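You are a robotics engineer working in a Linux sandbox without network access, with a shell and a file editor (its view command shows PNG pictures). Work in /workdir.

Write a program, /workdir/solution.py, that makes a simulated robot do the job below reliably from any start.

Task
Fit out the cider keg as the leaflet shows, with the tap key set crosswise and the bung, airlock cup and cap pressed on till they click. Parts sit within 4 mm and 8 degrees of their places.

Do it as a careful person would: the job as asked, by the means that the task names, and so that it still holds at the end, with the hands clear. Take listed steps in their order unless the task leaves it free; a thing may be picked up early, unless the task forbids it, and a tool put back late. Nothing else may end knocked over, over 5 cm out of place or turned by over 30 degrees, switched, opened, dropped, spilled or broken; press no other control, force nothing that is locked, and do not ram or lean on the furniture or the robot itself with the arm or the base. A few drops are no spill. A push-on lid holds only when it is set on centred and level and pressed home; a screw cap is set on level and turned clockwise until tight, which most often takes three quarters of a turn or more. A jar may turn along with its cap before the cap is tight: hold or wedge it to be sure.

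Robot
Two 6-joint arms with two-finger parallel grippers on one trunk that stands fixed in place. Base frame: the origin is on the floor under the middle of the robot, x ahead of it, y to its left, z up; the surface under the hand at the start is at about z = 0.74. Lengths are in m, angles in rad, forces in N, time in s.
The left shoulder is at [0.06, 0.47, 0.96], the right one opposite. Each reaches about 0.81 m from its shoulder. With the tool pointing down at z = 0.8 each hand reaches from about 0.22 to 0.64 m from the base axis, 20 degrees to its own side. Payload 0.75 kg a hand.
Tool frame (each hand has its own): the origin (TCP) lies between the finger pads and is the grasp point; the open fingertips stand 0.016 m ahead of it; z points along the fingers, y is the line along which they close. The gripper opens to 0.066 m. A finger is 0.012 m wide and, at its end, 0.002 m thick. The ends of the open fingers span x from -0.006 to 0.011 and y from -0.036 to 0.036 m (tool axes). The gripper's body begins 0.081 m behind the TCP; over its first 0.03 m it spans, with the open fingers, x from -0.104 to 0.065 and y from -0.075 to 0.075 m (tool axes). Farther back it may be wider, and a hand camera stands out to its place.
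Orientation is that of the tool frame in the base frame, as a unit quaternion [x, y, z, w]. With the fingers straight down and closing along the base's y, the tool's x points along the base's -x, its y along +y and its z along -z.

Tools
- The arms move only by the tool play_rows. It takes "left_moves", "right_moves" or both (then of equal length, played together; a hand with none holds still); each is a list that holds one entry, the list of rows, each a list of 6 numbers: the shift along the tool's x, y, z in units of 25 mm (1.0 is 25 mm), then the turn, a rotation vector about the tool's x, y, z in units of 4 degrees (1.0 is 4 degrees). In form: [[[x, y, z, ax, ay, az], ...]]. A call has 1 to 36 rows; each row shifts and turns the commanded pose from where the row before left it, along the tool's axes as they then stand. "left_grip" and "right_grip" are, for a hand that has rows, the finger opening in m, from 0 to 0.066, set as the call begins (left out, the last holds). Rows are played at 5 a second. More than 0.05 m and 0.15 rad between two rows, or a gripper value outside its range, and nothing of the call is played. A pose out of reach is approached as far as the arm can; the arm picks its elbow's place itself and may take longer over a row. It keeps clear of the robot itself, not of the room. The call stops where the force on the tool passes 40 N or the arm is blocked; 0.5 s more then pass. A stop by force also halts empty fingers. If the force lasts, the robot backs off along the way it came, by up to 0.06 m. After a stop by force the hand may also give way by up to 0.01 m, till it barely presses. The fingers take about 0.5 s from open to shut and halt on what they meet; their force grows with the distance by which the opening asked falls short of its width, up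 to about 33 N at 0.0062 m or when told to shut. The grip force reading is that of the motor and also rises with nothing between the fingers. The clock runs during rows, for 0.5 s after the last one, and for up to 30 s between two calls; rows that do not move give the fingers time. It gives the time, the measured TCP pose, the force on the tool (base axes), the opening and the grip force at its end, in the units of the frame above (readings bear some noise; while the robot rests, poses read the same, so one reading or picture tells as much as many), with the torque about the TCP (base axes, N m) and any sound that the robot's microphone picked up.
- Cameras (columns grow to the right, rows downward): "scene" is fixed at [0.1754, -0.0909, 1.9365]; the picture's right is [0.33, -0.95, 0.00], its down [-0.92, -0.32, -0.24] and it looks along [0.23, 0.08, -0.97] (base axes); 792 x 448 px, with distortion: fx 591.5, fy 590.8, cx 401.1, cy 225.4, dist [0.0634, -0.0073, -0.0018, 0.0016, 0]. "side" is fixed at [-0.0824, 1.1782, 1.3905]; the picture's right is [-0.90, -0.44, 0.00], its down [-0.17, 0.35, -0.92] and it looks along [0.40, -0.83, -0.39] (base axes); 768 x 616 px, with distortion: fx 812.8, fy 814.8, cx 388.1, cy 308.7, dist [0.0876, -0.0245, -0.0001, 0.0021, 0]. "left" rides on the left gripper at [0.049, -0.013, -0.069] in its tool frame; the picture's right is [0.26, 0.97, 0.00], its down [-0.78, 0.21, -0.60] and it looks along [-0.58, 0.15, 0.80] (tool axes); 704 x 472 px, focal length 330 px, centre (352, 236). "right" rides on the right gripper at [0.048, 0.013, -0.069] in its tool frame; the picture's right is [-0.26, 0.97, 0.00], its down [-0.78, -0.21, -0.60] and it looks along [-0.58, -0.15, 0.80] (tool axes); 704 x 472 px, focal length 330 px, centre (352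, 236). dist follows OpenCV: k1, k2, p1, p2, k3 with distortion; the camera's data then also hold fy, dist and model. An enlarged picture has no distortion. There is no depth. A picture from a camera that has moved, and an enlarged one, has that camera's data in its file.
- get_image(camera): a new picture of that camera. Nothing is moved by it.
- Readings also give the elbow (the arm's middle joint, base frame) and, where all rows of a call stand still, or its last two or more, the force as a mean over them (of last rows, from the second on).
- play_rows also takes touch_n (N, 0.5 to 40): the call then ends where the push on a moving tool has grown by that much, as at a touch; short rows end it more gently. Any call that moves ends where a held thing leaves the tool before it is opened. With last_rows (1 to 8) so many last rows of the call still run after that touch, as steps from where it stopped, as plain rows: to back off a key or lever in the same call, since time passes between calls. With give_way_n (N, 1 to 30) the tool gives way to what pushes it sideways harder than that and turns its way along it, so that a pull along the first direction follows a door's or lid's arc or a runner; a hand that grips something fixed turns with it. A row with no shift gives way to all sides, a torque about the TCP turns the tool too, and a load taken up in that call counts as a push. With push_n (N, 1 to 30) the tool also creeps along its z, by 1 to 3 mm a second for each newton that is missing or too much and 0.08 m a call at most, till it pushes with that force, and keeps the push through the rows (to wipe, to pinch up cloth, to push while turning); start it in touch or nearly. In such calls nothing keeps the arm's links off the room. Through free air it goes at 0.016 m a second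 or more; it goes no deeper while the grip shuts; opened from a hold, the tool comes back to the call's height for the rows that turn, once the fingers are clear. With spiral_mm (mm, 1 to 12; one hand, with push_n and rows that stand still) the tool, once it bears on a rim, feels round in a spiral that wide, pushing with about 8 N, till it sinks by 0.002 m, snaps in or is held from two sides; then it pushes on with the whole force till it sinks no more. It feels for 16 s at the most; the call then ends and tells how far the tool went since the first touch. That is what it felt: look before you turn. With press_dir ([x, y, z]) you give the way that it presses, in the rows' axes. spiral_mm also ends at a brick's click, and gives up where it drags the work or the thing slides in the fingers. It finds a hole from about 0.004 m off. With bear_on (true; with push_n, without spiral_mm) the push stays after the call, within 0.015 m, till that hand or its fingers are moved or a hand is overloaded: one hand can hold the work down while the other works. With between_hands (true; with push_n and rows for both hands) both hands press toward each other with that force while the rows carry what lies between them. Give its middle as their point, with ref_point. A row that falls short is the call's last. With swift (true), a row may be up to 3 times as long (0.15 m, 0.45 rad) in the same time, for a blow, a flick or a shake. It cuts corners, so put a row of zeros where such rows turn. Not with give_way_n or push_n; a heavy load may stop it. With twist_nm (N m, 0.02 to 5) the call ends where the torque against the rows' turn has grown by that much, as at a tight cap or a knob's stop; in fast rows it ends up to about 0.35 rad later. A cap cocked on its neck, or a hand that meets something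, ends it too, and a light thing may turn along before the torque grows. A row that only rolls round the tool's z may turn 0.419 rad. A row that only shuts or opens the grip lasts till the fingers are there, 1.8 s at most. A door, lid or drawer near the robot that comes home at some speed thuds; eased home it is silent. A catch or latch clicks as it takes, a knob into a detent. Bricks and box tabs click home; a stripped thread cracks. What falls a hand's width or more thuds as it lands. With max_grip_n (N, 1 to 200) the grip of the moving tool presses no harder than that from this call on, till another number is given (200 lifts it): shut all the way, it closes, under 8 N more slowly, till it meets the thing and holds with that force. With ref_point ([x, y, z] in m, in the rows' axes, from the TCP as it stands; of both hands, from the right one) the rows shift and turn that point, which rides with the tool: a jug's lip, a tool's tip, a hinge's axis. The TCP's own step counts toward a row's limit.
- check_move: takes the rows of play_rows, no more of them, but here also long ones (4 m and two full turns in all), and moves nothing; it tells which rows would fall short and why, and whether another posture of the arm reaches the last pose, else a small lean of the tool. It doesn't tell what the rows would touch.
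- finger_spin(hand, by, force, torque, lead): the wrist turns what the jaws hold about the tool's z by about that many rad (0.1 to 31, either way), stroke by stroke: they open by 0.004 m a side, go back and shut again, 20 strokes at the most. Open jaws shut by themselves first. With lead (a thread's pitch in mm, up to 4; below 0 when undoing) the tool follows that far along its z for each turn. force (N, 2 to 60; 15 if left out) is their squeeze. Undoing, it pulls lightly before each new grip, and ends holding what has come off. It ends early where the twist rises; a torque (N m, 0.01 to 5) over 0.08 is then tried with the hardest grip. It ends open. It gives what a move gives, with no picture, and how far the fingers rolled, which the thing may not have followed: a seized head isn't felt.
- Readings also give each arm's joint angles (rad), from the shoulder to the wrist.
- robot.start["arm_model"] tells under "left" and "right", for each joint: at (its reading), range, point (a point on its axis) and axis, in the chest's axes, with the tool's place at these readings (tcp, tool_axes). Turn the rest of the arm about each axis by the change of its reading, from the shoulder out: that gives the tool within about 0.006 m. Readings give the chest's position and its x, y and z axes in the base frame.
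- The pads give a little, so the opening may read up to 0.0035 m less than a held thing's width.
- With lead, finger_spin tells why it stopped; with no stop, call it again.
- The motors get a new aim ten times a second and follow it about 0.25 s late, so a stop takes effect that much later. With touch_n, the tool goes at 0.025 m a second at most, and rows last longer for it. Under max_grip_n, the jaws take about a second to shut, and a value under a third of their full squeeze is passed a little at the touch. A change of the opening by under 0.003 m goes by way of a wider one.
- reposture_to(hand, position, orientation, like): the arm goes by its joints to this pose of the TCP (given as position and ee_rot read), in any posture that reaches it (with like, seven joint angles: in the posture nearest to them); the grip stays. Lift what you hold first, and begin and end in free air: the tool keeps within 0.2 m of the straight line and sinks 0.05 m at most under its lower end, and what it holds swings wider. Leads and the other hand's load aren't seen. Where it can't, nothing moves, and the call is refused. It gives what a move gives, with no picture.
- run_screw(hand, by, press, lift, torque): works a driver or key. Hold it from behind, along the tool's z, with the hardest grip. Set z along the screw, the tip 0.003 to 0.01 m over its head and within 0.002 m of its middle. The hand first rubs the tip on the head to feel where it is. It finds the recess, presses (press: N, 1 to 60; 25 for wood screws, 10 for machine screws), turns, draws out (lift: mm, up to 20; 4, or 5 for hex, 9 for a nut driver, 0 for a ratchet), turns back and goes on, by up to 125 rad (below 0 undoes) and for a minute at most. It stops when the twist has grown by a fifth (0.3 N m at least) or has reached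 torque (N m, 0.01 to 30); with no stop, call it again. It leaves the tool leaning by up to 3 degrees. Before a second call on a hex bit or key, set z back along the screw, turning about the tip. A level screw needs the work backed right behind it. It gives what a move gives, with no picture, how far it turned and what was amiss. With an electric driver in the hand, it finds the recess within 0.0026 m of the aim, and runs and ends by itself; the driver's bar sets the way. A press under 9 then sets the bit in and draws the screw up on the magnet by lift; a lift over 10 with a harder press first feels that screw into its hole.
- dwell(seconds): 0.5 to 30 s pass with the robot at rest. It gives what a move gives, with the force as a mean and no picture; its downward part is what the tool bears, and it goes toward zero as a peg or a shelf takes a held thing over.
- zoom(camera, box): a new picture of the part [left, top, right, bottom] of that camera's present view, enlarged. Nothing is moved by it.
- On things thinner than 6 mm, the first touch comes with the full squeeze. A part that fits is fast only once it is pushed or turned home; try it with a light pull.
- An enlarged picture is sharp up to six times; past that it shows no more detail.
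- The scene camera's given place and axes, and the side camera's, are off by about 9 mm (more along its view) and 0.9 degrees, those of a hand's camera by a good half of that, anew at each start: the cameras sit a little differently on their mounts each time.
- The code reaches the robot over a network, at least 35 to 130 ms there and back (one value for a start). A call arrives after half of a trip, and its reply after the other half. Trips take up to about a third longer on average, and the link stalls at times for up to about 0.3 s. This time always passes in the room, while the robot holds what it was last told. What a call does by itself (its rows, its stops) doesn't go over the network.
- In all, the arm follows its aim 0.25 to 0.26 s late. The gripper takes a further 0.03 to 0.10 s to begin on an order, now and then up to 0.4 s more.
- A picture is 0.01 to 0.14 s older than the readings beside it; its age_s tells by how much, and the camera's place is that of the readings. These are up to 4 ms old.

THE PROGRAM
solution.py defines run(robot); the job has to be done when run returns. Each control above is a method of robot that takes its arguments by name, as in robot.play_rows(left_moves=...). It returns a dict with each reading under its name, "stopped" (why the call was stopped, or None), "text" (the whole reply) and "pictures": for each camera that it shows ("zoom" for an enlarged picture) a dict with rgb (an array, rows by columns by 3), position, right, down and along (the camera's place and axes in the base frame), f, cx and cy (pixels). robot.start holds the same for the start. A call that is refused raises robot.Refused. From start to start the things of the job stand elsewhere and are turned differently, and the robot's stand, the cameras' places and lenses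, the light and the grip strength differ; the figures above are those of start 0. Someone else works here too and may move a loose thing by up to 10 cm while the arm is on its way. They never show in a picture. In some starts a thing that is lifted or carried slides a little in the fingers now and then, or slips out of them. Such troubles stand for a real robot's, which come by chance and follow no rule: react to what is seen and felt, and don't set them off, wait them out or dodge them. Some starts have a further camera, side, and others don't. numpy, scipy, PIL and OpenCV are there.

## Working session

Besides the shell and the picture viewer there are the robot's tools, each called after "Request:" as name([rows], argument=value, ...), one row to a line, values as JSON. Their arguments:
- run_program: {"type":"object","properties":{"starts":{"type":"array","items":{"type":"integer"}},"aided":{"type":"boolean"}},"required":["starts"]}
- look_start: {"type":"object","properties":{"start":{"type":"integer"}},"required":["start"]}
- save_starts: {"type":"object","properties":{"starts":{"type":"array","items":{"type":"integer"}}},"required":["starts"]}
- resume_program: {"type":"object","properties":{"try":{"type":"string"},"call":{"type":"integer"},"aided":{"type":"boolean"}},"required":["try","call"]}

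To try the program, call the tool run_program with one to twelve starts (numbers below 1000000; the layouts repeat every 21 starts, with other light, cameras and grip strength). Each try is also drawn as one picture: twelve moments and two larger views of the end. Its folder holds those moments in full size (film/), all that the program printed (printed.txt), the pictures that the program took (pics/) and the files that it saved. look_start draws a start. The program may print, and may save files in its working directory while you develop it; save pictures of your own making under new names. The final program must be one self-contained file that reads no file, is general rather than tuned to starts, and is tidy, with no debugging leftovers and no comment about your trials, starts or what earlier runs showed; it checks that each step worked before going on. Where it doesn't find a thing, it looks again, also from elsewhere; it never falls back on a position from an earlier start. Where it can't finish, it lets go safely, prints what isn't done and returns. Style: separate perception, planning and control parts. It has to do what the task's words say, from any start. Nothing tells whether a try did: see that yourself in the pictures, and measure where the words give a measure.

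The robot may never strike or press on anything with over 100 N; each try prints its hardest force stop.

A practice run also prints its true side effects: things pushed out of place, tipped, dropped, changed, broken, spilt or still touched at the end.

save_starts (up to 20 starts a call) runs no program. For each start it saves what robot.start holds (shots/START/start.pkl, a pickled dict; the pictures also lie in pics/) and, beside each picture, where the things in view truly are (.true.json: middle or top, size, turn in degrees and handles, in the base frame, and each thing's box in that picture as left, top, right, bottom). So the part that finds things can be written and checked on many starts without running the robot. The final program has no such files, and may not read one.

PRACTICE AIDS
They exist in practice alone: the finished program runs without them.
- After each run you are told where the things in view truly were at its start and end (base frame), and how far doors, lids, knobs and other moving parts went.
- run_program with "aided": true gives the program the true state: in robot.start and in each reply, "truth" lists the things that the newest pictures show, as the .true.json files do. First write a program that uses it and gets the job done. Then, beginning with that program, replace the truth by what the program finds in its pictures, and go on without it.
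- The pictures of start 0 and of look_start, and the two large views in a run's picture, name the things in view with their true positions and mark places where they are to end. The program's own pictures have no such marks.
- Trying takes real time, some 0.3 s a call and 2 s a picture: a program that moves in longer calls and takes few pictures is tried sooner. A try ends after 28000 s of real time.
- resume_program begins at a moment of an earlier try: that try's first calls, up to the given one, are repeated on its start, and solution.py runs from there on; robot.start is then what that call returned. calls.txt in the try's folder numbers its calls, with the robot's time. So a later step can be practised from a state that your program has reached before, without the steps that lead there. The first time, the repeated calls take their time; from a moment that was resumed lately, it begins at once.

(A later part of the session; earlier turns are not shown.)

```bash
cd /workdir; cat src/e_sight.py
```

```text
# ======================================================================================
# Perception: finding things and keeping track of them
# ======================================================================================

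TABLE_LOW, TABLE_HIGH = np.array([0.17, -0.68]), np.array([0.92, 0.68])
CELL = 2.5 * MM

# Colours as log(red / green) and log(blue / green), less those of the table, and how many
# times as strong they can look.
TINTS = {"keg": (0.42, -0.39, 1.2), "tall block": (0.26, -0.26, 1.2), "low block": (0.23, -0.23, 1.2),
         "key": (0.39, -0.36, 1.2), "thermometer": (0.13, -0.08, 2.2), "bung": (0.67, -0.36, 1.3),
         "cup": (0.08, -0.06, 3.2), "bell": (0.28, -0.72, 1.5), "cap": (0.84, -0.11, 1.4),
         "leaflet": (0.13, -0.1, 2.0)}

# The ways a thing can rest: its tilt, and the angles (degrees) that it may be turned to.
ANY_WAY, HALF_WAY = range(0, 360, 15), range(0, 180, 15)
RESTS = {"keg": [(0, range(0, 360, 10))], "tall block": [(0, range(0, 180, 8))],
         "low block": [(0, range(0, 90, 10))], "leaflet": [(0, range(-126, -50, 4))],
         "key": [(80, ANY_WAY), (180, HALF_WAY)],
         "thermometer": [(0, [0]), (180, [0]), (74, ANY_WAY)],
         "bung": [(0, [0]), (180, [0]), (66, ANY_WAY), (90, ANY_WAY)],
         "cup": [(0, [0]), (180, [0]), (90, ANY_WAY)],
         "bell": [(0, [0]), (180, [0]), (90, ANY_WAY)],
         "cap": [(0, [0]), (180, [0]), (90, ANY_WAY)]}

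KEY_HOLES = np.array([[33, 0, 48], [-33, 0, 48]]) * MM
IN_HOLE = spread(0.7 * MM, (1 * DEG, 1 * DEG, 10 * DEG))

FIT_NOISE = spread(0.2 * MM, 0.15 * DEG)
READING_NOISE = spread(0.35 * MM, 0.1 * DEG)


@functools.lru_cache(None)
def filling(name):
    """Points all through a thing, in its own frame."""
    shape = SHAPES[name]
    points = np.random.default_rng(0).uniform(shape.low, shape.high, (6000, 3))
    return points[shape.distance(points) < 0][:500]


def resting(name, turn, spot):
    """The pose of a thing that rests on the table, turned so, with its middle over the spot."""
    shape = SHAPES[name]
    lowest = shape.low[2] if turn[2, 2] > 0.999 else (shape.edges(np.ones(3), 2 * MM)[0] @ turn[2]).min()
    return pose(np.r_[spot[:2] - (turn @ shape.middle)[:2], TABLE_Z - lowest], turn)


def colour_logs(rgb):
    logs = np.log(rgb + 10)
    return np.stack([logs[..., 0] - logs[..., 1], logs[..., 2] - logs[..., 1], logs.mean(-1)], -1)


def likeness(name, colours):
    """How well colours, less that of the table round them, go with a thing (0 to 1)."""
    tint, most = np.array(TINTS[name][:2]), TINTS[name][2]
    nearest = np.clip(colours[..., :2] @ tint / (tint @ tint), 0.8, most)[..., None] * tint
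    alike = np.exp(-0.5 * np.sum((colours[..., :2] - nearest) ** 2, -1) / (0.028 + 0.11 * np.linalg.norm(tint)) ** 2)
    return alike * np.clip(colours[..., 2] / 0.16, 0, 1) if SHAPES[name].clear else alike


class TableMap:
    """What a view shows of the table, as colours on a level grid."""

    def __init__(self, view, covers):
        self.view = view
        self.grid = np.stack(np.meshgrid(*(np.arange(a, b, CELL) for a, b in zip(TABLE_LOW, TABLE_HIGH)),
                                         TABLE_Z, indexing="ij"), -1)[:, :, 0]
        pixels = view.project(self.grid)
        coarse = self.grid[::2, ::2]
        behind = hidden(coarse.reshape(-1, 3), view.eye, covers).reshape(coarse.shape[:2])
        behind = behind.repeat(2, 0).repeat(2, 1)[:len(pixels), :pixels.shape[1]]
        self.free = view.contains(pixels) & ~behind
        logs = colour_logs(view.sample(pixels))
        usual = np.median(logs[self.free], 0) if self.free.any() else np.zeros(3)
        bare = (self.free & (np.linalg.norm(logs[..., :2] - usual[:2], axis=-1) < 0.06))[..., None].astype(np.float32)
        sums = cv2.GaussianBlur(np.concatenate([logs * bare, bare], -1), (0, 0), 16)
        self.ground = (sums[..., :3] + 0.01 * usual) / (sums[..., 3:] + 0.01)
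        self.colours = logs - self.ground

    def ground_at(self, point):
        behind = self.view.on_level(self.view.project(point), TABLE_Z)
        i, j = np.clip(((behind[:2] - TABLE_LOW) / CELL).astype(int), 0, np.array(self.free.shape) - 1)
        return self.ground[i, j]

    def spots(self, name, count):
        """The likeliest places of a thing's middle, by its colour and size."""
        shape = SHAPES[name]
        alike = (likeness(name, self.colours) * self.free).astype(np.float32)
        size = 0.3 * np.prod((shape.high - shape.low)[:2]) ** 0.5 / CELL
        score = cv2.GaussianBlur(alike, (0, 0), size) - cv2.GaussianBlur(alike, (0, 0), 2.5 * size)
        peaks = np.argwhere((score >= cv2.dilate(score, np.ones((4 * int(size) + 1,) * 2))) & (score > 0.04))
        peaks = peaks[np.argsort(-score[tuple(peaks.T)])[:count]]
        return [self.view.on_level(self.view.project(self.grid[i, j]), TABLE_Z + shape.middle[2]) for i, j in peaks]


class Sight:
    """Takes pictures and enters what they show into the belief."""

    def __init__(self, robot, belief):
        self.robot, self.belief = robot, belief
        self.lenses = {camera: View.of(robot.start["pictures"][camera]) for camera in ("scene", *SIDES)}
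        belief.put("scene camera", self.lenses["scene"].frame, SCENE_CAMERA_ERROR)
        self.mounts = {side: inverse(belief[side]) @ self.lenses[side].frame for side in SIDES}
        for side in SIDES:
            belief.put(side + " camera", self.mounts[side], HAND_CAMERA_ERROR, side)
            belief.put(side + " fingers", np.eye(4), spread(1e-5, 1e-5), side)

    def view(self, camera, point=None, half_width=None):
        """A new picture, enlarged round a point if one is given."""
        lens = self.lenses[camera].at(self.belief[camera + " camera"])
        half, middle = lens.size / 2, lens.size / 2
        if point is not None:
            half = half * np.clip(half_width / lens.pixel_size(point) / half.min(), 1 / 6, 1)
            middle = np.clip(lens.project(point), half, lens.size - half)
        if camera in SIDES and half[0] > 0.45 * lens.size[0]:
            picture = self.robot.get_image(camera=camera)["pictures"][camera]
        else:
            box_ = np.clip(np.r_[middle - half, middle + half], 0, np.tile(lens.size, 2)).round(1)
            picture = self.robot.zoom(camera=camera, box=box_.tolist())["pictures"]["zoom"]
        view = View.of(picture)
        if camera in SIDES:
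            joints = self.belief.arms[camera].joints(view.frame @ inverse(self.mounts[camera]))
            if np.abs(joints - self.belief.joints[camera]).max() < 0.05:
                self.belief.joints[camera] = joints
        view.camera = camera
        return view

    def aligned(self, view):
        return view.at(self.belief[view.camera + " camera"])

    def covers(self, camera, *but):
        """What may stand between a camera and a thing."""
        arms = [(*link, 1.5 * MM if side == camera else 8 * MM) for side in SIDES for link in self.belief.body(side)]
        return arms + [(*thing, 1.2 * MM) for thing in self.belief.things(*but)]

    def match(self, view, name, shape, covers, noise):
        """Fits a thing near where it is expected. Returns the fit and its prior covariance."""
        expected = self.belief[name]
        prior = self.belief.doubt(name, view.camera + " camera") + noise
        view, middle = self.aligned(view), apply(expected, shape.middle)
        to_middle = lever(middle - expected[:3, 3])[:3]
        across = (view.frame[:3, :2].T @ to_middle)
        doubt = np.sqrt(np.linalg.eigvalsh(across @ prior @ across.T)[-1])
        starts = [expected]
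        if doubt > 0.8 * MM:
            cell = max(shape.radius / 70, doubt / 14, view.pixel_size(middle))
            starts += [frame for _, frame in scan(view, shape, [expected], 3.5 * doubt, cell, covers)]
        reach = np.clip(3 * doubt, 1.5 * MM, max(shape.radius / 14, 2.5 * MM))
        fits = [fit_pose([view], shape, start, expected, prior, covers, reach) for start in starts]
        for fit in fits:
            step = step_between(expected, fit.frame)
            fit.score *= np.exp(-max(step @ np.linalg.solve(prior, step) - 9, 0) / 60) * min(fit.count / 25, 1)
        return max(fits, key=lambda fit: fit.score), prior

    def measure(self, view, name):
        """Corrects the belief by a thing's place in the view. False if it isn't seen there."""
        noise = FIT_NOISE if self.belief.parent[name] == view.camera else FIT_NOISE + READING_NOISE
        fit, prior = self.match(view, name, SHAPES[name], self.covers(view.camera, name), noise)
        if fit.score < least_score(name):
            return False
        self.belief.learn(name, view.camera + " camera", fit, prior)
        return True

    def check(self, camera, name):
        """Measures a thing in a new picture that is enlarged round it."""
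        shape = SHAPES[name]
        doubt = np.sqrt(np.diag(self.belief.doubt(name, camera + " camera"))[:3].max())
        middle = apply(self.belief[name], shape.middle)
        return self.measure(self.view(camera, middle, 1.1 * shape.radius + 3 * doubt + 5 * MM), name)

    def confirm(self, side, names, within=np.inf):
        """Measures things with a hand's camera and returns those that aren't seen.

        The scene camera is asked too if one isn't seen, or if the last one's place beside
        the first is less sure than within.
        """
        view = self.view(side)
        unseen = [name for name in names if not self.measure(view, name)]
        if unseen or np.diag(self.belief.doubt(names[-1], names[0]))[:2].max() > within ** 2:
            points = np.array([apply(self.belief[name], SHAPES[name].middle) for name in names])
            view = self.view("scene", points.mean(0), 0.13)
            unseen = [name for name in names if not self.measure(view, name) and name in unseen]
        return unseen

    def measure_fingers(self, view):
        """Finds where a hand's camera sits by the fingers in its picture."""
        name = view.camera + " fingers"
        shape = finger_ends(round(self.belief.opening[view.camera] / MM, 1))
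        fit, prior = self.match(view, name, shape, [], spread(0.1 * MM, 0.1 * DEG))
        if fit.score > 0.7:
            self.belief.learn(name, view.camera + " camera", fit, prior)
        return fit.score > 0.7

    def table_map(self, view, *but):
        covers = [(shape, frame, margin + 4 * MM) for shape, frame, margin in self.covers(view.camera, *but)]
        return TableMap(self.aligned(view), covers)

    def search(self, view, name, tries=3):
        """Looks for a thing all over the table that the view shows. False if it isn't there."""
        table, best = self.table_map(view, name), None
        for spot in table.spots(name, tries):
            close = self.view(view.camera, spot, 1.5 * SHAPES[name].radius + 20 * MM)
            fit, prior = self.recognise(self.aligned(close), view.camera, name, spot, table)
            if best is None or fit.score > best[0].score:
                best = fit, prior, close
            if fit.score > least_score(name) + 0.15:
                break
        if best is None or best[0].score < least_score(name):
            return False
        fit, prior, close = best
        turn = fit.frame[:3, :3] if name in PARTS else rot_about(2, heading_of(fit.frame))
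        self.belief.put(name, resting(name, turn, apply(fit.frame, SHAPES[name].middle)), prior)
        prior = self.belief.doubt(name, view.camera + " camera") + FIT_NOISE
        fit = fit_pose([self.aligned(close)], SHAPES[name], fit.frame, self.belief[name], prior,
                       self.covers(view.camera, name), 2 * MM)
        self.belief.learn(name, view.camera + " camera", fit, prior)
        return True

    def search_block(self, camera):
        """Looks for the key in the holes of the tall block. False if it isn't there."""
        view, fits = self.view(camera, apply(self.belief["tall block"], KEY_HOLES.mean(0)), 70 * MM), []
        for hole, turn in itertools.product(KEY_HOLES, range(0, 180, 30)):
            self.belief.put("key", pose(hole, rot_about(2, turn * DEG)), IN_HOLE, "tall block")
            fit, _ = self.match(view, "key", SHAPES["key"], self.covers(camera, "key"), FIT_NOISE)
            fits.append((fit.score, self.belief.value["key"]))
        self.belief.put("key", max(fits, key=lambda pair: pair[0])[1], IN_HOLE, "tall block")
        if not self.measure(view, "key"):
            self.belief.drop("key")
        return "key" in self.belief

    def recognise(self, view, camera, name, spot, table):
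        """The best fit of a thing near a spot, over all the ways that it can rest."""
        shape, covers = SHAPES[name], self.covers(camera, name)
        cell = max(shape.radius / 45, 0.7 * MM)
        best = Fit(None, None, 0.0, 0), None
        for tilt, headings in RESTS[name]:
            turns = [rot_about(2, heading * DEG) @ rot_about(0, tilt * DEG) for heading in headings]
            frames = [resting(name, turn, spot) for turn in turns]
            height, sway = (5 * MM, (2 if tilt % 180 == 0 else 7) * DEG) if name in PARTS else (0.3 * MM, 0.1 * DEG)
            rest = spread((50 * MM, 50 * MM, height), (sway, sway, 10 * DEG))
            slack = rest + self.level_doubt(camera, spot)
            for _, start in scan(view, shape, frames, 0.6 * shape.radius + 10 * MM, cell, covers):
                turn = min(turns, key=lambda turn: -np.sum(turn * start[:3, :3]))
                middle = view.on_level(view.project(apply(start, shape.middle)), apply(frames[0], shape.middle)[2])
                expected = resting(name, turn, middle)
                fit = fit_pose([view], shape, expected, expected, slack, covers, 6 * cell, 4)
                inside = apply(fit.frame, filling(name))
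                inside = inside[~hidden(inside, view.eye, covers) & view.contains(view.project(inside))]
                if len(inside) < 60:
                    continue
                colours = colour_logs(view.sample(view.project(inside)[None])) - table.ground_at(spot)
                fit.score *= min(1, likeness(name, colours).mean() / 0.3) * min(1, fit.count / 40)
                fit.score *= 1 if tilt == 0 or name == "thermometer" else 0.9
                if fit.score > best[0].score:
                    best = fit, rest
        return best

    def level_doubt(self, camera, point):
        """The covariance of the table's pose at a point, as a camera sees it."""
        frame, slope = self.belief.locate(camera + " camera")
        slope = lever(point - frame[:3, 3]) @ slope
        return slope @ self.belief.covariance @ slope.T


PARTS = ["key", "thermometer", "bung", "cup", "bell", "cap"]


def least_score(name):
    return 0.36 if SHAPES[name].clear else 0.5


def heading_of(frame):
    return np.arctan2(frame[1, 0], frame[0, 0])
```

```bash
cd /workdir; cat src/f_plan.py
```

```text
# ======================================================================================
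# Planning: grips, hand-overs, viewpoints and paths
# ======================================================================================

class Seat:
    """Where a part belongs: on which thing, at which pose, and how far it slides in."""

    def __init__(self, base, position, depth, turn=0, clicks=False, fall=0):
        self.base, self.depth, self.clicks, self.fall = base, depth * MM, clicks, fall * MM
        self.frame = pose(np.array(position) * MM, rot_about(2, turn * DEG))


SEATS = {"key": Seat("keg", (141.7, 0, 53), 24, turn=90),
         "thermometer": Seat("keg", (-51.8, 0, 123), 60),
         "bung": Seat("keg", (0, 0, 162.1), 17, clicks=True),
         "cup": Seat("bung", (0, 0, 7), 23, clicks=True),
         "bell": Seat("cup", (0, 0, 39), 40, fall=5),
         "cap": Seat("cup", (0, 0, 64), 8, clicks=True)}

PAD = np.array([3.4, 0, 8]) * MM
WIDEST = 66 * MM


class Grip:
    """A way to hold a part: the tool's pose in the part's frame, and the width it closes on.

    pitch is the angle from the part's downward axis to the fingers; above zero the hand's
    camera faces the part's lower end.
    """

    def __init__(self, point, width, pitch, turn=0, cost=0.0, fits=True):
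        axes = leaning(turn * DEG, pitch * DEG)
        self.frame, self.width = pose(np.array(point) * MM - axes @ PAD, axes), width * MM
        self.fits = fits and 0 <= pitch <= 80
        self.cost = cost + (0.5 * ((pitch - 30) / 30) ** 2 if self.fits else 1.0)

    def opening(self, room):
        return min(self.width + 2 * room, WIDEST)


def grips_at(point, width, pitches, **more):
    return [Grip(point, width, pitch, **more) for pitch in pitches]


FROM_ABOVE = [0, 15, 30, 40, 50, 60, 70, 80, -20, -45, -70]
FROM_BELOW = [90, 115, 135, 155, 180, -155, -135, -115, -90]
GRIPS = {"key": [*grips_at((0, 0, 40), 12, FROM_ABOVE), *grips_at((0, 0, 40), 44, FROM_ABOVE, turn=90, cost=0.4),
                 *grips_at((-15, 0, 40), 12, FROM_ABOVE[1:8] + [90], cost=0.8),
                 *grips_at((15, 0, 40), 12, [-30, -50, -70, -90], cost=0.8),
                 *grips_at((0, 0, 11), 14, FROM_BELOW, fits=False),
                 *grips_at((0, 0, 11), 14, FROM_BELOW, turn=90, fits=False)],
         "thermometer": [*grips_at((0, 0, 70), 40, FROM_ABOVE), *grips_at((0, 0, 25), 6, FROM_BELOW, fits=False),
                         *grips_at((0, 0, 48), 6, [90, -90, 115, -115], fits=False)],
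         "bung": [*grips_at((0, 0, 29.5), 36, FROM_ABOVE), *grips_at((0, 0, 8), 26, FROM_BELOW, fits=False)],
         "cup": [*grips_at((0, 0, 58), 36, FROM_ABOVE), *grips_at((0, 0, 34), 36, FROM_BELOW, fits=False)],
         "bell": [*grips_at((0, 0, 41), 22, FROM_ABOVE), *grips_at((0, 0, 10), 22, FROM_BELOW, fits=False)],
         "cap": [*grips_at((0, 0, 17), 42, FROM_ABOVE), *grips_at((0, 0, 8), 42, FROM_BELOW, fits=False)]}

FIXTURES = Shape(box((-300, 1000), (-700, 700), (640, 740)), box((-300, 170), (-650, 650), (700, 765)),
                 *(box((-25, 145), (y - 85, y + 85), (740, 930), rounding=60) for y in (470, -470)))
ROOMS = (11 * MM, 4.5 * MM)
STAND_OFF, LIFT = 55 * MM, 45 * MM
LEAST_CLEARANCE, EASY_CLEARANCE = 1.0 * MM, 14 * MM
HAND_OVER_COST = 6.0


def other(side):
    return "right" if side == "left" else "left"


def spins(name, step=10):
    """The turns about its axis that leave a part looking the same."""
    return pose(rotation=rot_about(2, np.arange(0, 360, 180 if name == "key" else step) * DEG))


def backed(tool, by):
    return shifted(tool, -by * tool[..., :3, 2])


def outline(name):
    """A part as small balls in its own frame."""
    points = np.vstack([SHAPES[name].edges(np.array(eye), 7 * MM)[0] for eye in ((1.0, 0, 0), (0, 1.0, 0))])
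    return np.c_[np.unique(points.round(4), axis=0), np.full(len(np.unique(points.round(4), axis=0)), 0.5 * MM)]


def gap(centres, radii, obstacles):
    """For each set of balls, the least distance to the obstacles (shape, pose), up to 60 mm."""
    least = np.full(centres.shape[:-2], 60 * MM)
    for shape, frame in obstacles:
        near = np.linalg.norm(centres - apply(frame, shape.middle), axis=-1) < shape.radius + radii + least[..., None]
        distance = np.full(near.shape, np.inf)
        distance[near] = shape.distance(apply(inverse(frame), centres[near]), 0.11)
        least = np.minimum(least, (distance - radii).min(-1))
    return least


def padded(balls):
    """The radii of balls on the hand, grown with their distance from the fingertips."""
    return balls[:, 3] + 0.035 * np.maximum(np.linalg.norm(balls[:, :3], axis=1) - 25 * MM, 0)


def tightness(clearance):
    return np.where(clearance > LEAST_CLEARANCE, 1.5 * np.maximum(1 - clearance / EASY_CLEARANCE, 0) ** 2, np.inf)


def hands_apart(taker, taken_opening, giver, held_opening):
    """The cost of the taker's tool coming to its poses beside the giver's, and of the giver leaving."""
    balls, costs = hand_balls(round(taken_opening / MM)), []
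    relative = inverse(giver) @ taker
    for opening, frames in ((held_opening, (relative, backed(relative, 25 * MM))),
                            (held_opening + 2 * ROOMS[1], (relative, shifted(relative, 20 * MM * UP)))):
        centres = apply(np.stack(frames), balls[:, :3])
        costs.append(gap(centres, padded(balls), [(hand_shape(round(opening / MM)), np.eye(4))]).min(0))
    return 2 * tightness(np.minimum(*costs) - 1.5 * MM)


@functools.lru_cache(None)
def hand_over_costs(name):
    """What it costs to pass a part from each grip (rows) to each grip (columns)."""
    grips, turns = GRIPS[name], spins(name, 45)
    return np.array([[hands_apart(turns @ taker.frame, taker.opening(ROOMS[0]), giver.frame, giver.width).min()
                      for taker in grips] for giver in grips]) + HAND_OVER_COST


class Choice:
    """One way of doing a thing with one hand."""

    def __init__(self, cost, side=None, grip=None, frame=None, opening=None):
        self.cost, self.side, self.grip, self.frame, self.opening = cost, side, grip, frame, opening


class Planner:
    """Chooses poses and paths from the belief. All joint angles here are the true ones."""

    def __init__(self, belief):
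        self.belief, self.arms = belief, belief.arms
        self.random = np.random.default_rng(0)

    def posture(self, side):
        return self.belief.joints[side] + self.belief.value[side]

    def load(self, side):
        return next((name for name in PARTS if name in self.belief and self.belief.parent[name] == side), None)

    def obstacles(self, *but):
        return [(FIXTURES, np.eye(4)), *self.belief.things(*but)]

    def clearance(self, side, joints, opening, obstacles, load=None):
        """How far the arm, with a load (name, pose in the hand), stays from the obstacles."""
        balls = hand_balls(round(opening / MM))
        if load is not None:
            points = outline(load[0])
            balls = np.vstack([balls, np.c_[apply(load[1], points[:, :3]), points[:, 3]]])
        elbow, wrist, tool, _ = self.arms[side].chain(joints)
        forearm = wrist[..., None, :] + np.linspace(0.15, 1, 6)[:, None] * (elbow - wrist)[..., None, :]
        return gap(np.concatenate([apply(tool, balls[:, :3]), forearm], -2), np.r_[padded(balls), [42 * MM] * 6],
                   obstacles)

    def strain(self, side, tools):
        """The joints for sequences of poses (steps, ..., 4, 4) and how awkward each sequence is."""
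        arm = self.arms[side]
        joints = arm.joints(tools)
        ease = arm.ease(joints).min(0)
        smooth = np.nan_to_num(np.abs(np.diff(joints, axis=0)).max((0, -1), initial=0), nan=9) < 1.0
        twist = np.nan_to_num(0.1 * joints[0, ..., 3] ** 2 + 0.03 * joints[0, ..., 5] ** 2)
        return joints, np.where((ease > 0.1) & smooth, twist + 2 * np.maximum(1 - ease / 0.5, 0) ** 2, np.inf)

    def rate(self, side, tools, width, obstacles, lifted=None, load=None):
        """The cost and the finger opening for reaching each tool pose along its z.

        lifted: where the tool goes with the load; only the shut hand has to fit there.
        """
        steps = [tools, backed(tools, 0.35 * STAND_OFF), backed(tools, STAND_OFF)]
        joints, cost = self.strain(side, np.stack(steps[::-1] + [tools] + (lifted or [])))
        some, opening = np.isfinite(cost), np.zeros(len(tools))
        if not some.any():
            return cost, opening
        options = [min(width + 2 * room, WIDEST) for room in ROOMS]
        tight = np.array([tightness(self.clearance(side, joints[:3, some], option, obstacles).min(0)) + 0.5 * rank
                          for rank, option in enumerate(options)])
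        cost[some] += tight.min(0)
        opening[some] = np.array(options)[tight.argmin(0)]
        some = np.isfinite(cost)
        if lifted and some.any():
            others = [thing for thing in obstacles if thing[0] is not SHAPES[load]]
            cost[some] += 0.5 * tightness(self.clearance(side, joints[4:, some], width, others).min(0))
        return cost, opening

    def best_spin(self, side, name, part, frame, width, obstacles, rise, grip=None):
        """The best turn of a grip (the tool's pose in the part's frame) about a part's axis."""
        frames = spins(name) @ frame
        tools = part @ frames
        lifted = [shifted(tools, rise * share) for share in (0.4, 1)]
        cost, opening = self.rate(side, tools, width, [*obstacles, (SHAPES[name], part)], lifted, name)
        best = cost.argmin()
        return Choice(cost[best], side, grip, frames[best], opening[best])

    def fitting(self, side, name, frame, width):
        """How a hand that holds the part by this grip best sets it into its seat."""
        seat = SEATS[name]
        part = shifted(self.belief[seat.base] @ seat.frame, seat.fall * UP)
        return self.best_spin(side, name, part, frame, width, self.obstacles(name), (seat.depth + 15 * MM) * UP)

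    def prospects(self, name, hand_overs):
        """For each hand and grip, the cost of fitting the part with at most so many hand-overs."""
        own = np.array([grip.cost for grip in GRIPS[name]])
        costs = {side: own + [self.fitting(side, name, grip.frame, grip.width).cost if grip.fits else np.inf
                              for grip in GRIPS[name]] for side in SIDES}
        for _ in range(hand_overs):
            costs = {side: np.minimum(costs[side], own + (hand_over_costs(name) + costs[other(side)]).min(1))
                     for side in SIDES}
        return costs

    def picking(self, name):
        """The hand and grip to take a part with, so that it can be fitted afterwards."""
        part, obstacles, best = self.belief[name], self.obstacles(name), Choice(np.inf)
        rise = (LIFT + (SEATS[name].depth if self.belief.parent[name] else 0)) * UP
        for hand_overs in (0, 2):
            for side, costs in self.prospects(name, hand_overs).items():
                for grip, cost in sorted(zip(GRIPS[name], costs), key=lambda pair: pair[1]):
                    if cost < best.cost:
                        choice = self.best_spin(side, name, part, grip.frame, grip.width, obstacles, rise, grip)
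                        choice.cost += cost
                        best = min(best, choice, key=lambda option: option.cost)
            if best.cost < HAND_OVER_COST + 2:
                break
        return best

    def meeting(self, name, giver, width):
        """Where the giver holds a part out, and how the other hand takes it: (tool pose, choice)."""
        taker, held = other(giver), self.belief.value[name]
        options = []
        for grip, cost in zip(GRIPS[name], self.prospects(name, 1)[taker]):
            if np.isfinite(cost):
                frames = spins(name, 15) @ grip.frame
                costs = cost + hands_apart(frames, grip.opening(ROOMS[0]), inverse(held), width)
                options += [Choice(c, taker, grip, f, grip.opening(ROOMS[0])) for c, f in zip(costs, frames) if c < np.inf]
        options = sorted(options, key=lambda option: option.cost)[:40]
        if not options:
            return None, None
        count, draw = 6000, self.random.uniform
        drawn = self.random.integers(len(options), size=count)
        axes = leaning(draw(-1.2, 1.2, count) - SIDES[giver] * 1.3, draw(0, 1.9, count))
        offers = pose(draw((0.26, -0.14, 1.0), (0.46, 0.14, 1.2), (count, 3)), axes @ rot_about(2, draw(-3, 3, count)))
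        takes = offers @ held @ np.array([option.frame for option in options])[drawn]
        give_joints, give_cost = self.strain(giver, np.stack([offers, backed(offers, STAND_OFF)]))
        take_joints, take_cost = self.strain(taker, np.stack([takes, backed(takes, 1.5 * STAND_OFF)]))
        skyward = (takes @ self.belief.value[taker + " camera"])[:, 2, 2]
        costs = give_cost + take_cost + np.array([option.cost for option in options])[drawn] + np.maximum(skyward + 0.6, 0)
        obstacles = self.obstacles(name)
        for i in np.argsort(costs)[:60]:
            choice, links = options[drawn[i]], self.arms[giver].body(give_joints[0, i], width)[1:]
            if np.isfinite(costs[i]) and min(
                    self.clearance(giver, give_joints[:, i], WIDEST, obstacles, (name, held)).min(),
                    self.clearance(taker, take_joints[:, i], WIDEST, obstacles + links).min()) > 25 * MM:
                return offers[i], choice
        return None, None

    def viewpoints(self, side, point, distances):
        """Free postures from which a hand's camera sees the point past its fingers, the easiest first."""
        tries, draw = 3000, self.random.uniform
        toward = point - self.arms[side].shoulder
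        axes = leaning(np.arctan2(toward[1], toward[0]) + draw(-1.4, 1.4, tries), draw(-0.4, 1.1, tries))
        axes = axes @ rot_about(2, draw(-1.2, 1.2, tries))
        ahead = self.belief.value[side + " camera"][:3, 3] + np.outer(
            draw(*distances, tries), unit(np.array([-0.3, 0.12 * SIDES[side], 0.95])))
        joints, cost = self.strain(side, pose(point - (axes @ ahead[..., None])[..., 0], axes)[None])
        joints = joints[0][np.argsort(cost)[:min(400, np.sum(cost < 1.2))]]
        return joints[self.clearance(side, joints, WIDEST, self.surroundings(side)) > 50 * MM]

    def least_known(self, side, postures, name):
        """The posture in which it is least sure where the hand's camera would see a thing."""
        belief, doubts = copy.copy(self.belief), []
        for joints in postures:
            belief.joints = {**belief.joints, side: joints - belief.value[side]}
            doubts.append(np.diag(belief.doubt(name, side + " camera")) @ np.repeat([1, 0.02], 3))
        return postures[np.argmax(doubts)]

    def farthest_clear(self, side, tools):
        """The joints for the last of a row of poses up to which the way is free, or None."""
        joints, load = self.arms[side].joints(np.array(tools)), self.load(side)
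        good = np.logical_and.accumulate(self.arms[side].ease(joints) > 0.05)
        if not good[0]:
            return None
        clearance = self.clearance(side, joints[good], self.belief.opening[side], self.surroundings(side),
                                   load and (load, self.belief.value[load]))
        return joints[np.sum(np.logical_and.accumulate(clearance[1:] > min(clearance[0], 15 * MM) - 2 * MM))]

    def elbow_room(self, side):
        """How far the arm and its load now are from everything else."""
        load = self.load(side)
        return self.clearance(side, self.posture(side)[None], self.belief.opening[side], self.surroundings(side),
                              load and (load, self.belief.value[load]))[0]

    def surroundings(self, side):
        return self.obstacles(self.load(side)) + self.belief.body(other(side))

    def path(self, side, goal, opening, wanted):
        """Joint waypoints to the goal that keep about the wanted clearance, or None."""
        start, obstacles, load = self.posture(side), self.surroundings(side), self.load(side)
        load = load and (load, self.belief.value[load])
        arm = self.arms[side]
        ends = self.clearance(side, np.array([start, goal]), opening, obstacles, load)
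        low, high = arm.limits[:, 0] + 0.1, arm.limits[:, 1] - 0.1

        def raised(joints, by):
            return np.clip(joints + by * np.array([0, -1, 0.25, 0, 0, 0]), low, high) if by else joints

        lifts = sorted(itertools.product((0, 0.15, 0.35, 0.7), repeat=2), key=sum)
        routes = [[start, raised(start, a), raised(goal, b), goal] for a, b in lifts]
        for _ in range(60):
            vias = [raised(q + self.random.normal(0, 0.25, 6), self.random.uniform(0.1, 0.9)) for q in (start, goal)]
            routes.append([start, *np.where(np.arange(6) == 4, np.maximum(vias, 0.3), vias), goal])
        for share in (1, 0.4):
            for route in routes:
                joints = np.vstack([np.linspace(a, b, 2 + int(np.abs(b - a).max() / 0.03)) for a, b in zip(route, route[1:])])
                steps = np.linalg.norm(np.diff(arm.tool(joints)[:, :3, 3], axis=0), axis=1)
                gone = np.r_[0, np.cumsum(steps)]
                need = np.minimum(np.minimum(ends[0] - 2 * MM + 0.15 * share * gone,
                                             ends[1] - 2 * MM + 0.15 * share * (gone[-1] - gone)), share * wanted)
                if all((self.clearance(side, joints[part], opening, obstacles, load) >= need[part]).all()
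                       for part in (slice(None, None, 5), slice(None))):
                    return joints
        return None
```

```bash
cd /workdir; cat src/g_control.py src/h_job.py
```

```text
# ======================================================================================
# Control: moving soft arms that have friction in their joints
# ======================================================================================

SLACK = np.array([2.7, 18, 6.5, 2, 2, 3.5]) * 1e-3
SAG = np.array([0, -13, -2, 0, 0, 0]) * 1e-3
STIFFNESS = np.array([43, 110, 227, 10.4, 37, 10.4])
FAST, SLOW, GENTLE = 32 * MM, 10 * MM, 4 * MM
MOST_ROWS = 36


class Setback(Exception):
    """A step did not work out."""


def rows_through(tools):
    """The rows that lead the tool through the poses; long steps are split."""
    rows = []
    for start, end in zip(tools, tools[1:]):
        step = step_between(np.eye(4), inverse(start) @ end)
        count = 1 + int(max(np.linalg.norm(step[:3]) / 0.048, np.linalg.norm(step[3:]) / 0.145))
        for done in range(count):
            shift = rot(-step[3:] * done / count) @ step[:3]
            rows.append((np.r_[shift / (25 * MM), step[3:] / (4 * DEG)] / count).tolist())
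    return rows


def paced(arm, path, pace):
    """Postures along a path, one for each row, that start and end softly."""
    tools = arm.tool(path)
    shifts = np.linalg.norm(np.diff(tools[:, :3, 3], axis=0), axis=1)
    turns = np.maximum(Rotation.from_matrix(inverse(tools[:-1])[:, :3, :3] @ tools[1:, :3, :3]).magnitude(),
                       np.abs(np.diff(path, axis=0)).max(1))
    gone = np.r_[0, np.cumsum(np.maximum(shifts, 0.27 * turns) + 1e-9)]
    count = int(gone[-1] / pace) + 3
    speeds = np.minimum(np.minimum(np.arange(1, count + 1) / 2, np.arange(count, 0, -1) / 3), 1)
    marks = np.cumsum(speeds) / speeds.sum() * gone[-1]
    return np.stack([np.interp(marks, gone, column) for column in path.T], -1)


class Control:
    """Drives the arms and keeps the belief's readings up to date.

    A joint moves only once its aim leads it by its SLACK. The robot doesn't tell its aim, so
    that is reckoned from the rows and corrected by where the joints come to rest.
    """

    def __init__(self, robot, belief):
        self.robot, self.belief = robot, belief
        self.clicks = 0
        self.read(robot.start)
        self.aim = {side: belief.joints[side] - SAG for side in SIDES}

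    def read(self, reply):
        self.reply = reply
        for side in SIDES:
            self.belief.joints[side] = np.array(reply[side + "_joint angles"])[MOVING_JOINTS]
            self.belief.opening[side] = reply[side + "_finger_gap"]
        self.clicks += "click" in reply["text"]

    def play(self, side, aims, **options):
        """Leads the arm's aim through the joint angles."""
        rows = rows_through(self.belief.arms[side].tool(np.vstack([self.aim[side], aims]) + SAG))
        for first in range(0, len(rows), MOST_ROWS):
            self.read(self.robot.play_rows(**{side + "_moves": [rows[first:first + MOST_ROWS]]}, **options))
            if self.reply["stopped"]:
                self.aim[side] = self.belief.joints[side]
                raise Setback(f"the {side} arm was stopped: {self.reply['stopped']}")
        self.aim[side] = aims[-1]

    def follow(self, side, path, pace, free=True):
        """Moves along a path of true joint angles; free is False where the hand may touch something."""
        last = expected = self.belief.joints[side]
        lead, aims = self.aim[side] - last, []
        for joints in paced(self.belief.arms[side], path, pace) - self.belief.value[side]:
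            lead = np.clip(lead + 8 * (joints - last), -SLACK, SLACK)
            aims.append(joints + lead)
            last, expected = joints, np.clip(expected, aims[-1] - SLACK, aims[-1] + SLACK)
        self.play(side, aims)
        size, surprise = min(np.abs(path[-1] - path[0]).max(), 1), self.belief.joints[side] - expected
        if free:
            self.aim[side] = self.aim[side] + surprise - np.clip((0.55 - 0.4 * size) * surprise, -0.003, 0.003)
        self.belief.loosen(side, np.eye(6) * (0.0006 * size) ** 2)

    def line(self, side, goal, pace=SLOW, free=True):
        """Moves the tool straight to a pose. Returns the step by which it fell short."""
        arm, start = self.belief.arms[side], self.belief[side]
        path = arm.joints(np.array([nudged(start, share * step_between(start, goal)) for share in np.linspace(0, 1, 13)]))
        if not arm.ease(path[1:]).min() > -0.05 or np.abs(np.diff(path, axis=0)).max() > 0.4:
            raise Setback(f"the {side} arm doesn't reach")
        self.follow(side, path, pace, free)
        return step_between(self.belief[side], goal)

    def settle(self, side, goal, within, pace=SLOW):
        """Moves the tool to a pose through free air, till it is there to within a distance."""
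        for _ in range(4):
            short = self.line(side, goal, pace)
            if np.linalg.norm(short[:3] * [1, 1, 0.5]) < within and np.linalg.norm(short[3:]) < 12 * within:
                return
        if np.linalg.norm(short[:3]) > 2 * within + 3 * MM:
            raise Setback(f"the {side} hand is held up")

    def push(self, side, force, point):
        """Bears on what the hand touches with a force at a point."""
        joints, arm = self.belief.joints[side], self.belief.arms[side]
        torque = arm.jacobian(joints + self.belief.value[side]).T @ np.r_[
            force, np.cross(point - self.belief[side][:3, 3], force)]
        give = torque / STIFFNESS
        goal = joints + give + np.clip(3 * give, -SLACK, SLACK)
        self.play(side, np.linspace(self.aim[side], goal, 5)[[1, 2, 3, 4, 4]])

    def relax(self, side):
        self.play(side, np.linspace(self.aim[side], self.belief.joints[side], 3)[1:])

    def grip(self, side, opening):
        """Opens or shuts the fingers. Returns the gap that is left."""
        self.play(side, [self.aim[side]], **{side + "_grip": float(opening)})
        return self.belief.opening[side]


# ======================================================================================
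# The job
# ======================================================================================

SURVEY = ["keg", "leaflet", "tall block", "low block", "key", "bung", "cap", "bell", "thermometer", "cup"]
ATTEMPTS = 6

# How far a thing may be from where it is believed: after the fingers shut on it, after it
# was carried or pressed, after it was let go in its seat, and after it stood unwatched.
GRASPED = spread((1.0 * MM, 0.3 * MM, 1.0 * MM), (1.5 * DEG, 2.5 * DEG, 1.5 * DEG))
CARRIED = spread((2.0 * MM, 0.2 * MM, 2.0 * MM), (0.7 * DEG, 3 * DEG, 0.7 * DEG))
SEATED = spread((0.4 * MM, 0.4 * MM, 3 * MM), (1 * DEG, 1 * DEG, 3 * DEG))
UNWATCHED = spread((0.5 * MM, 0.5 * MM, 0), (0, 0, 0.1 * DEG))


class Job:
    def __init__(self, robot):
        self.belief = Belief({side: Kinematics(side, robot.start) for side in SIDES})
        self.control = Control(robot, self.belief)
        self.sight = Sight(robot, self.belief)
        self.planner = Planner(self.belief)
        self.held, self.fitted = None, set()

    # ----- getting about -----

    def travel(self, side, goal, wanted=35 * MM):
        path = None if goal is None else self.planner.path(side, goal, self.belief.opening[side], wanted)
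        if path is None:
            raise Setback(f"there is no free way for the {side} arm")
        self.control.follow(side, path, FAST)

    def park(self, side):
        tool = pose((0.25, 0.62 * SIDES[side], 1.08), leaning(0.6 * SIDES[side], 0))
        if np.linalg.norm(self.belief[side][:3, 3] - tool[:3, 3]) > 0.05:
            self.travel(side, self.belief.arms[side].joints(tool))

    def approach(self, side, tool_at, look, last):
        """Brings the tool in along tool_at(distance), looking again at each stage."""
        distances = np.array([15, 35, 55, 80, 110]) * MM
        self.travel(side, self.planner.farthest_clear(side, [tool_at(distance) for distance in distances]))
        for distance in (55 * MM, 20 * MM):
            if np.linalg.norm(self.belief[side][:3, 3] - tool_at(0)[:3, 3]) > distance + 10 * MM:
                look()
                self.control.line(side, tool_at(distance))
        look()
        self.control.settle(side, tool_at(last), 1.0 * MM)

    # ----- finding things -----

    def survey(self):
        for side in SIDES:
            self.park(side)
        view = self.sight.view("scene")
        for name in SURVEY:
            if name in self.fitted or name in self.belief and self.belief.parent[name] in SIDES:
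                continue
            if name in self.belief and self.sight.check("scene", name):
                continue
            self.belief.drop(name)
            if not (name == "key" and "tall block" in self.belief and self.sight.search_block("scene")):
                self.sight.search(view, name)

    def calibrate(self, side):
        """Learns the arm's errors from views of its own fingers and of the keg."""
        self.sight.measure_fingers(self.sight.view(side))
        postures = self.planner.viewpoints(side, apply(self.belief["keg"], (0, 0, 0.12)), (0.24, 0.4))
        for count in range(5):
            self.travel(side, self.planner.least_known(side, postures, "keg") if count else postures[0], 50 * MM)
            if not self.sight.measure(self.sight.view(side), "keg"):
                raise Setback("the keg is not where it was")
        self.park(side)

    # ----- taking a part -----

    def grasp(self, name, choice):
        side, belief, control = choice.side, self.belief, self.control

        def look():
            if not self.sight.check(side, name):
                raise Setback(f"the {name} is not where it was")

        control.grip(side, choice.opening)
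        self.approach(side, lambda back: backed(belief[name] @ choice.frame, back), look, 0)
        if abs(control.grip(side, 0) - choice.grip.width + 1.5 * MM) > 4.5 * MM:
            raise Setback(f"the fingers missed the {name}")
        held = inverse(belief[side]) @ belief[name]
        belief.put(name, shifted(held, [0, -(held @ choice.frame)[1, 3], 0]), np.zeros((6, 6)), side)
        belief.loosen(name, GRASPED, PAD)
        self.held = choice

    def pick(self, name):
        choice = self.planner.picking(name)
        if choice.grip is None:
            raise Setback(f"no hand can take the {name}")
        side = choice.side
        self.park(other(side))
        rise = LIFT + (SEATS[name].depth if self.belief.parent[name] else 0)
        self.grasp(name, choice)
        self.control.line(side, shifted(self.belief[side], rise * UP))
        self.sight.check(side, name)

    def pass_over(self, name):
        giver, width = self.held.side, self.held.grip.width
        offer, choice = self.planner.meeting(name, giver, width)
        if choice is None:
            raise Setback(f"the {name} can't be handed over")
        self.travel(giver, self.belief.arms[giver].joints(offer))
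        self.control.relax(giver)
        self.belief.loosen(name, CARRIED, PAD)
        self.grasp(name, choice)
        self.control.grip(giver, min(width + 2 * ROOMS[1], WIDEST))
        self.control.line(giver, backed(self.belief[giver], STAND_OFF))
        self.sight.check(choice.side, name)

    # ----- fitting a part -----

    def look(self, side, name):
        names = list(dict.fromkeys(("keg", SEATS[name].base, name)))
        for thing in self.sight.confirm(side, names, 0.8 * MM):
            if thing in ("keg", name):
                raise Setback(f"the {thing} is not where it was")

    def offset(self, name):
        """A part's pose in the frame of its seat."""
        return inverse(self.belief[SEATS[name].base] @ SEATS[name].frame) @ self.belief[name]

    def insert(self, name, choice):
        side, seat, belief, control = choice.side, SEATS[name], self.belief, self.control
        spin = choice.frame @ belief.value[name]

        def tool_at(above):
            return shifted(belief[seat.base] @ seat.frame @ spin @ inverse(belief.value[name]),
                           (seat.depth + above) * UP)

        def look():
            belief.loosen(name, CARRIED, PAD)
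            self.look(side, name)

        self.park(other(side))
        belief.loosen("keg", UNWATCHED)
        self.approach(side, tool_at, look, 4 * MM)
        control.line(side, tool_at(-8 * MM), GENTLE, free=False)
        look()
        if self.offset(name)[2, 3] > seat.depth - 3 * MM:
            raise Setback(f"the {name} doesn't go in")
        control.line(side, tool_at(seat.fall - seat.depth), GENTLE, free=False)
        clicks = control.clicks
        for force in (8, 14, 20, 26) if seat.clicks else () if seat.fall else (4,):
            control.push(side, -force * UP, belief[name][:3, 3])
            if control.clicks > clicks:
                break
        control.relax(side)
        look()
        control.grip(side, choice.opening)
        self.held = None
        belief.put(name, seat.frame @ spin, SEATED, seat.base)
        control.line(side, backed(belief[side], STAND_OFF))
        self.look(side, name)
        self.fitted.add(name)

    def fit(self, name):
        if name not in self.belief:
            raise Setback(f"the {name} is not to be seen")
        if self.held is None:
            self.pick(name)
        for _ in range(4):
            side, grip = self.held.side, self.held.grip
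            choice = self.planner.fitting(side, name, inverse(self.belief.value[name]), grip.width)
            if grip.fits and np.isfinite(choice.cost):
                return self.insert(name, choice)
            self.pass_over(name)
        raise Setback(f"no hand can fit the {name}")

    # ----- the whole job -----

    def recover(self):
        """Gets both hands clear after a setback and looks the table over again."""
        belief, control = self.belief, self.control
        if self.held and belief.opening[self.held.side] < self.held.grip.width - 4.5 * MM:
            belief.drop(self.planner.load(self.held.side))
            self.held = None
        for side in sorted(SIDES, key=lambda side: self.planner.load(side) is not None):
            if self.planner.load(side) is None:
                control.grip(side, min(belief.opening[side] + 2 * ROOMS[1], WIDEST))
            for _ in range(3):
                if self.planner.elbow_room(side) < 25 * MM:
                    control.line(side, shifted(belief[side], 30 * MM * UP) if self.planner.load(side)
                                 else backed(belief[side], 30 * MM), free=False)
        self.survey()

    def attempt(self, step, *arguments):
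        for count in range(ATTEMPTS):
            try:
                if count:
                    self.recover()
                return step(*arguments)
            except Setback as setback:
                self.note(setback)
        raise Setback("it failed")

    def note(self, setback):
        pass

    def work(self):
        self.survey()
        for side in SIDES:
            self.attempt(self.calibrate, side)
        for name in PARTS:
            self.attempt(self.fit, name)
        for side in SIDES:
            self.park(side)


def run(robot):
    Job(robot).work()
```

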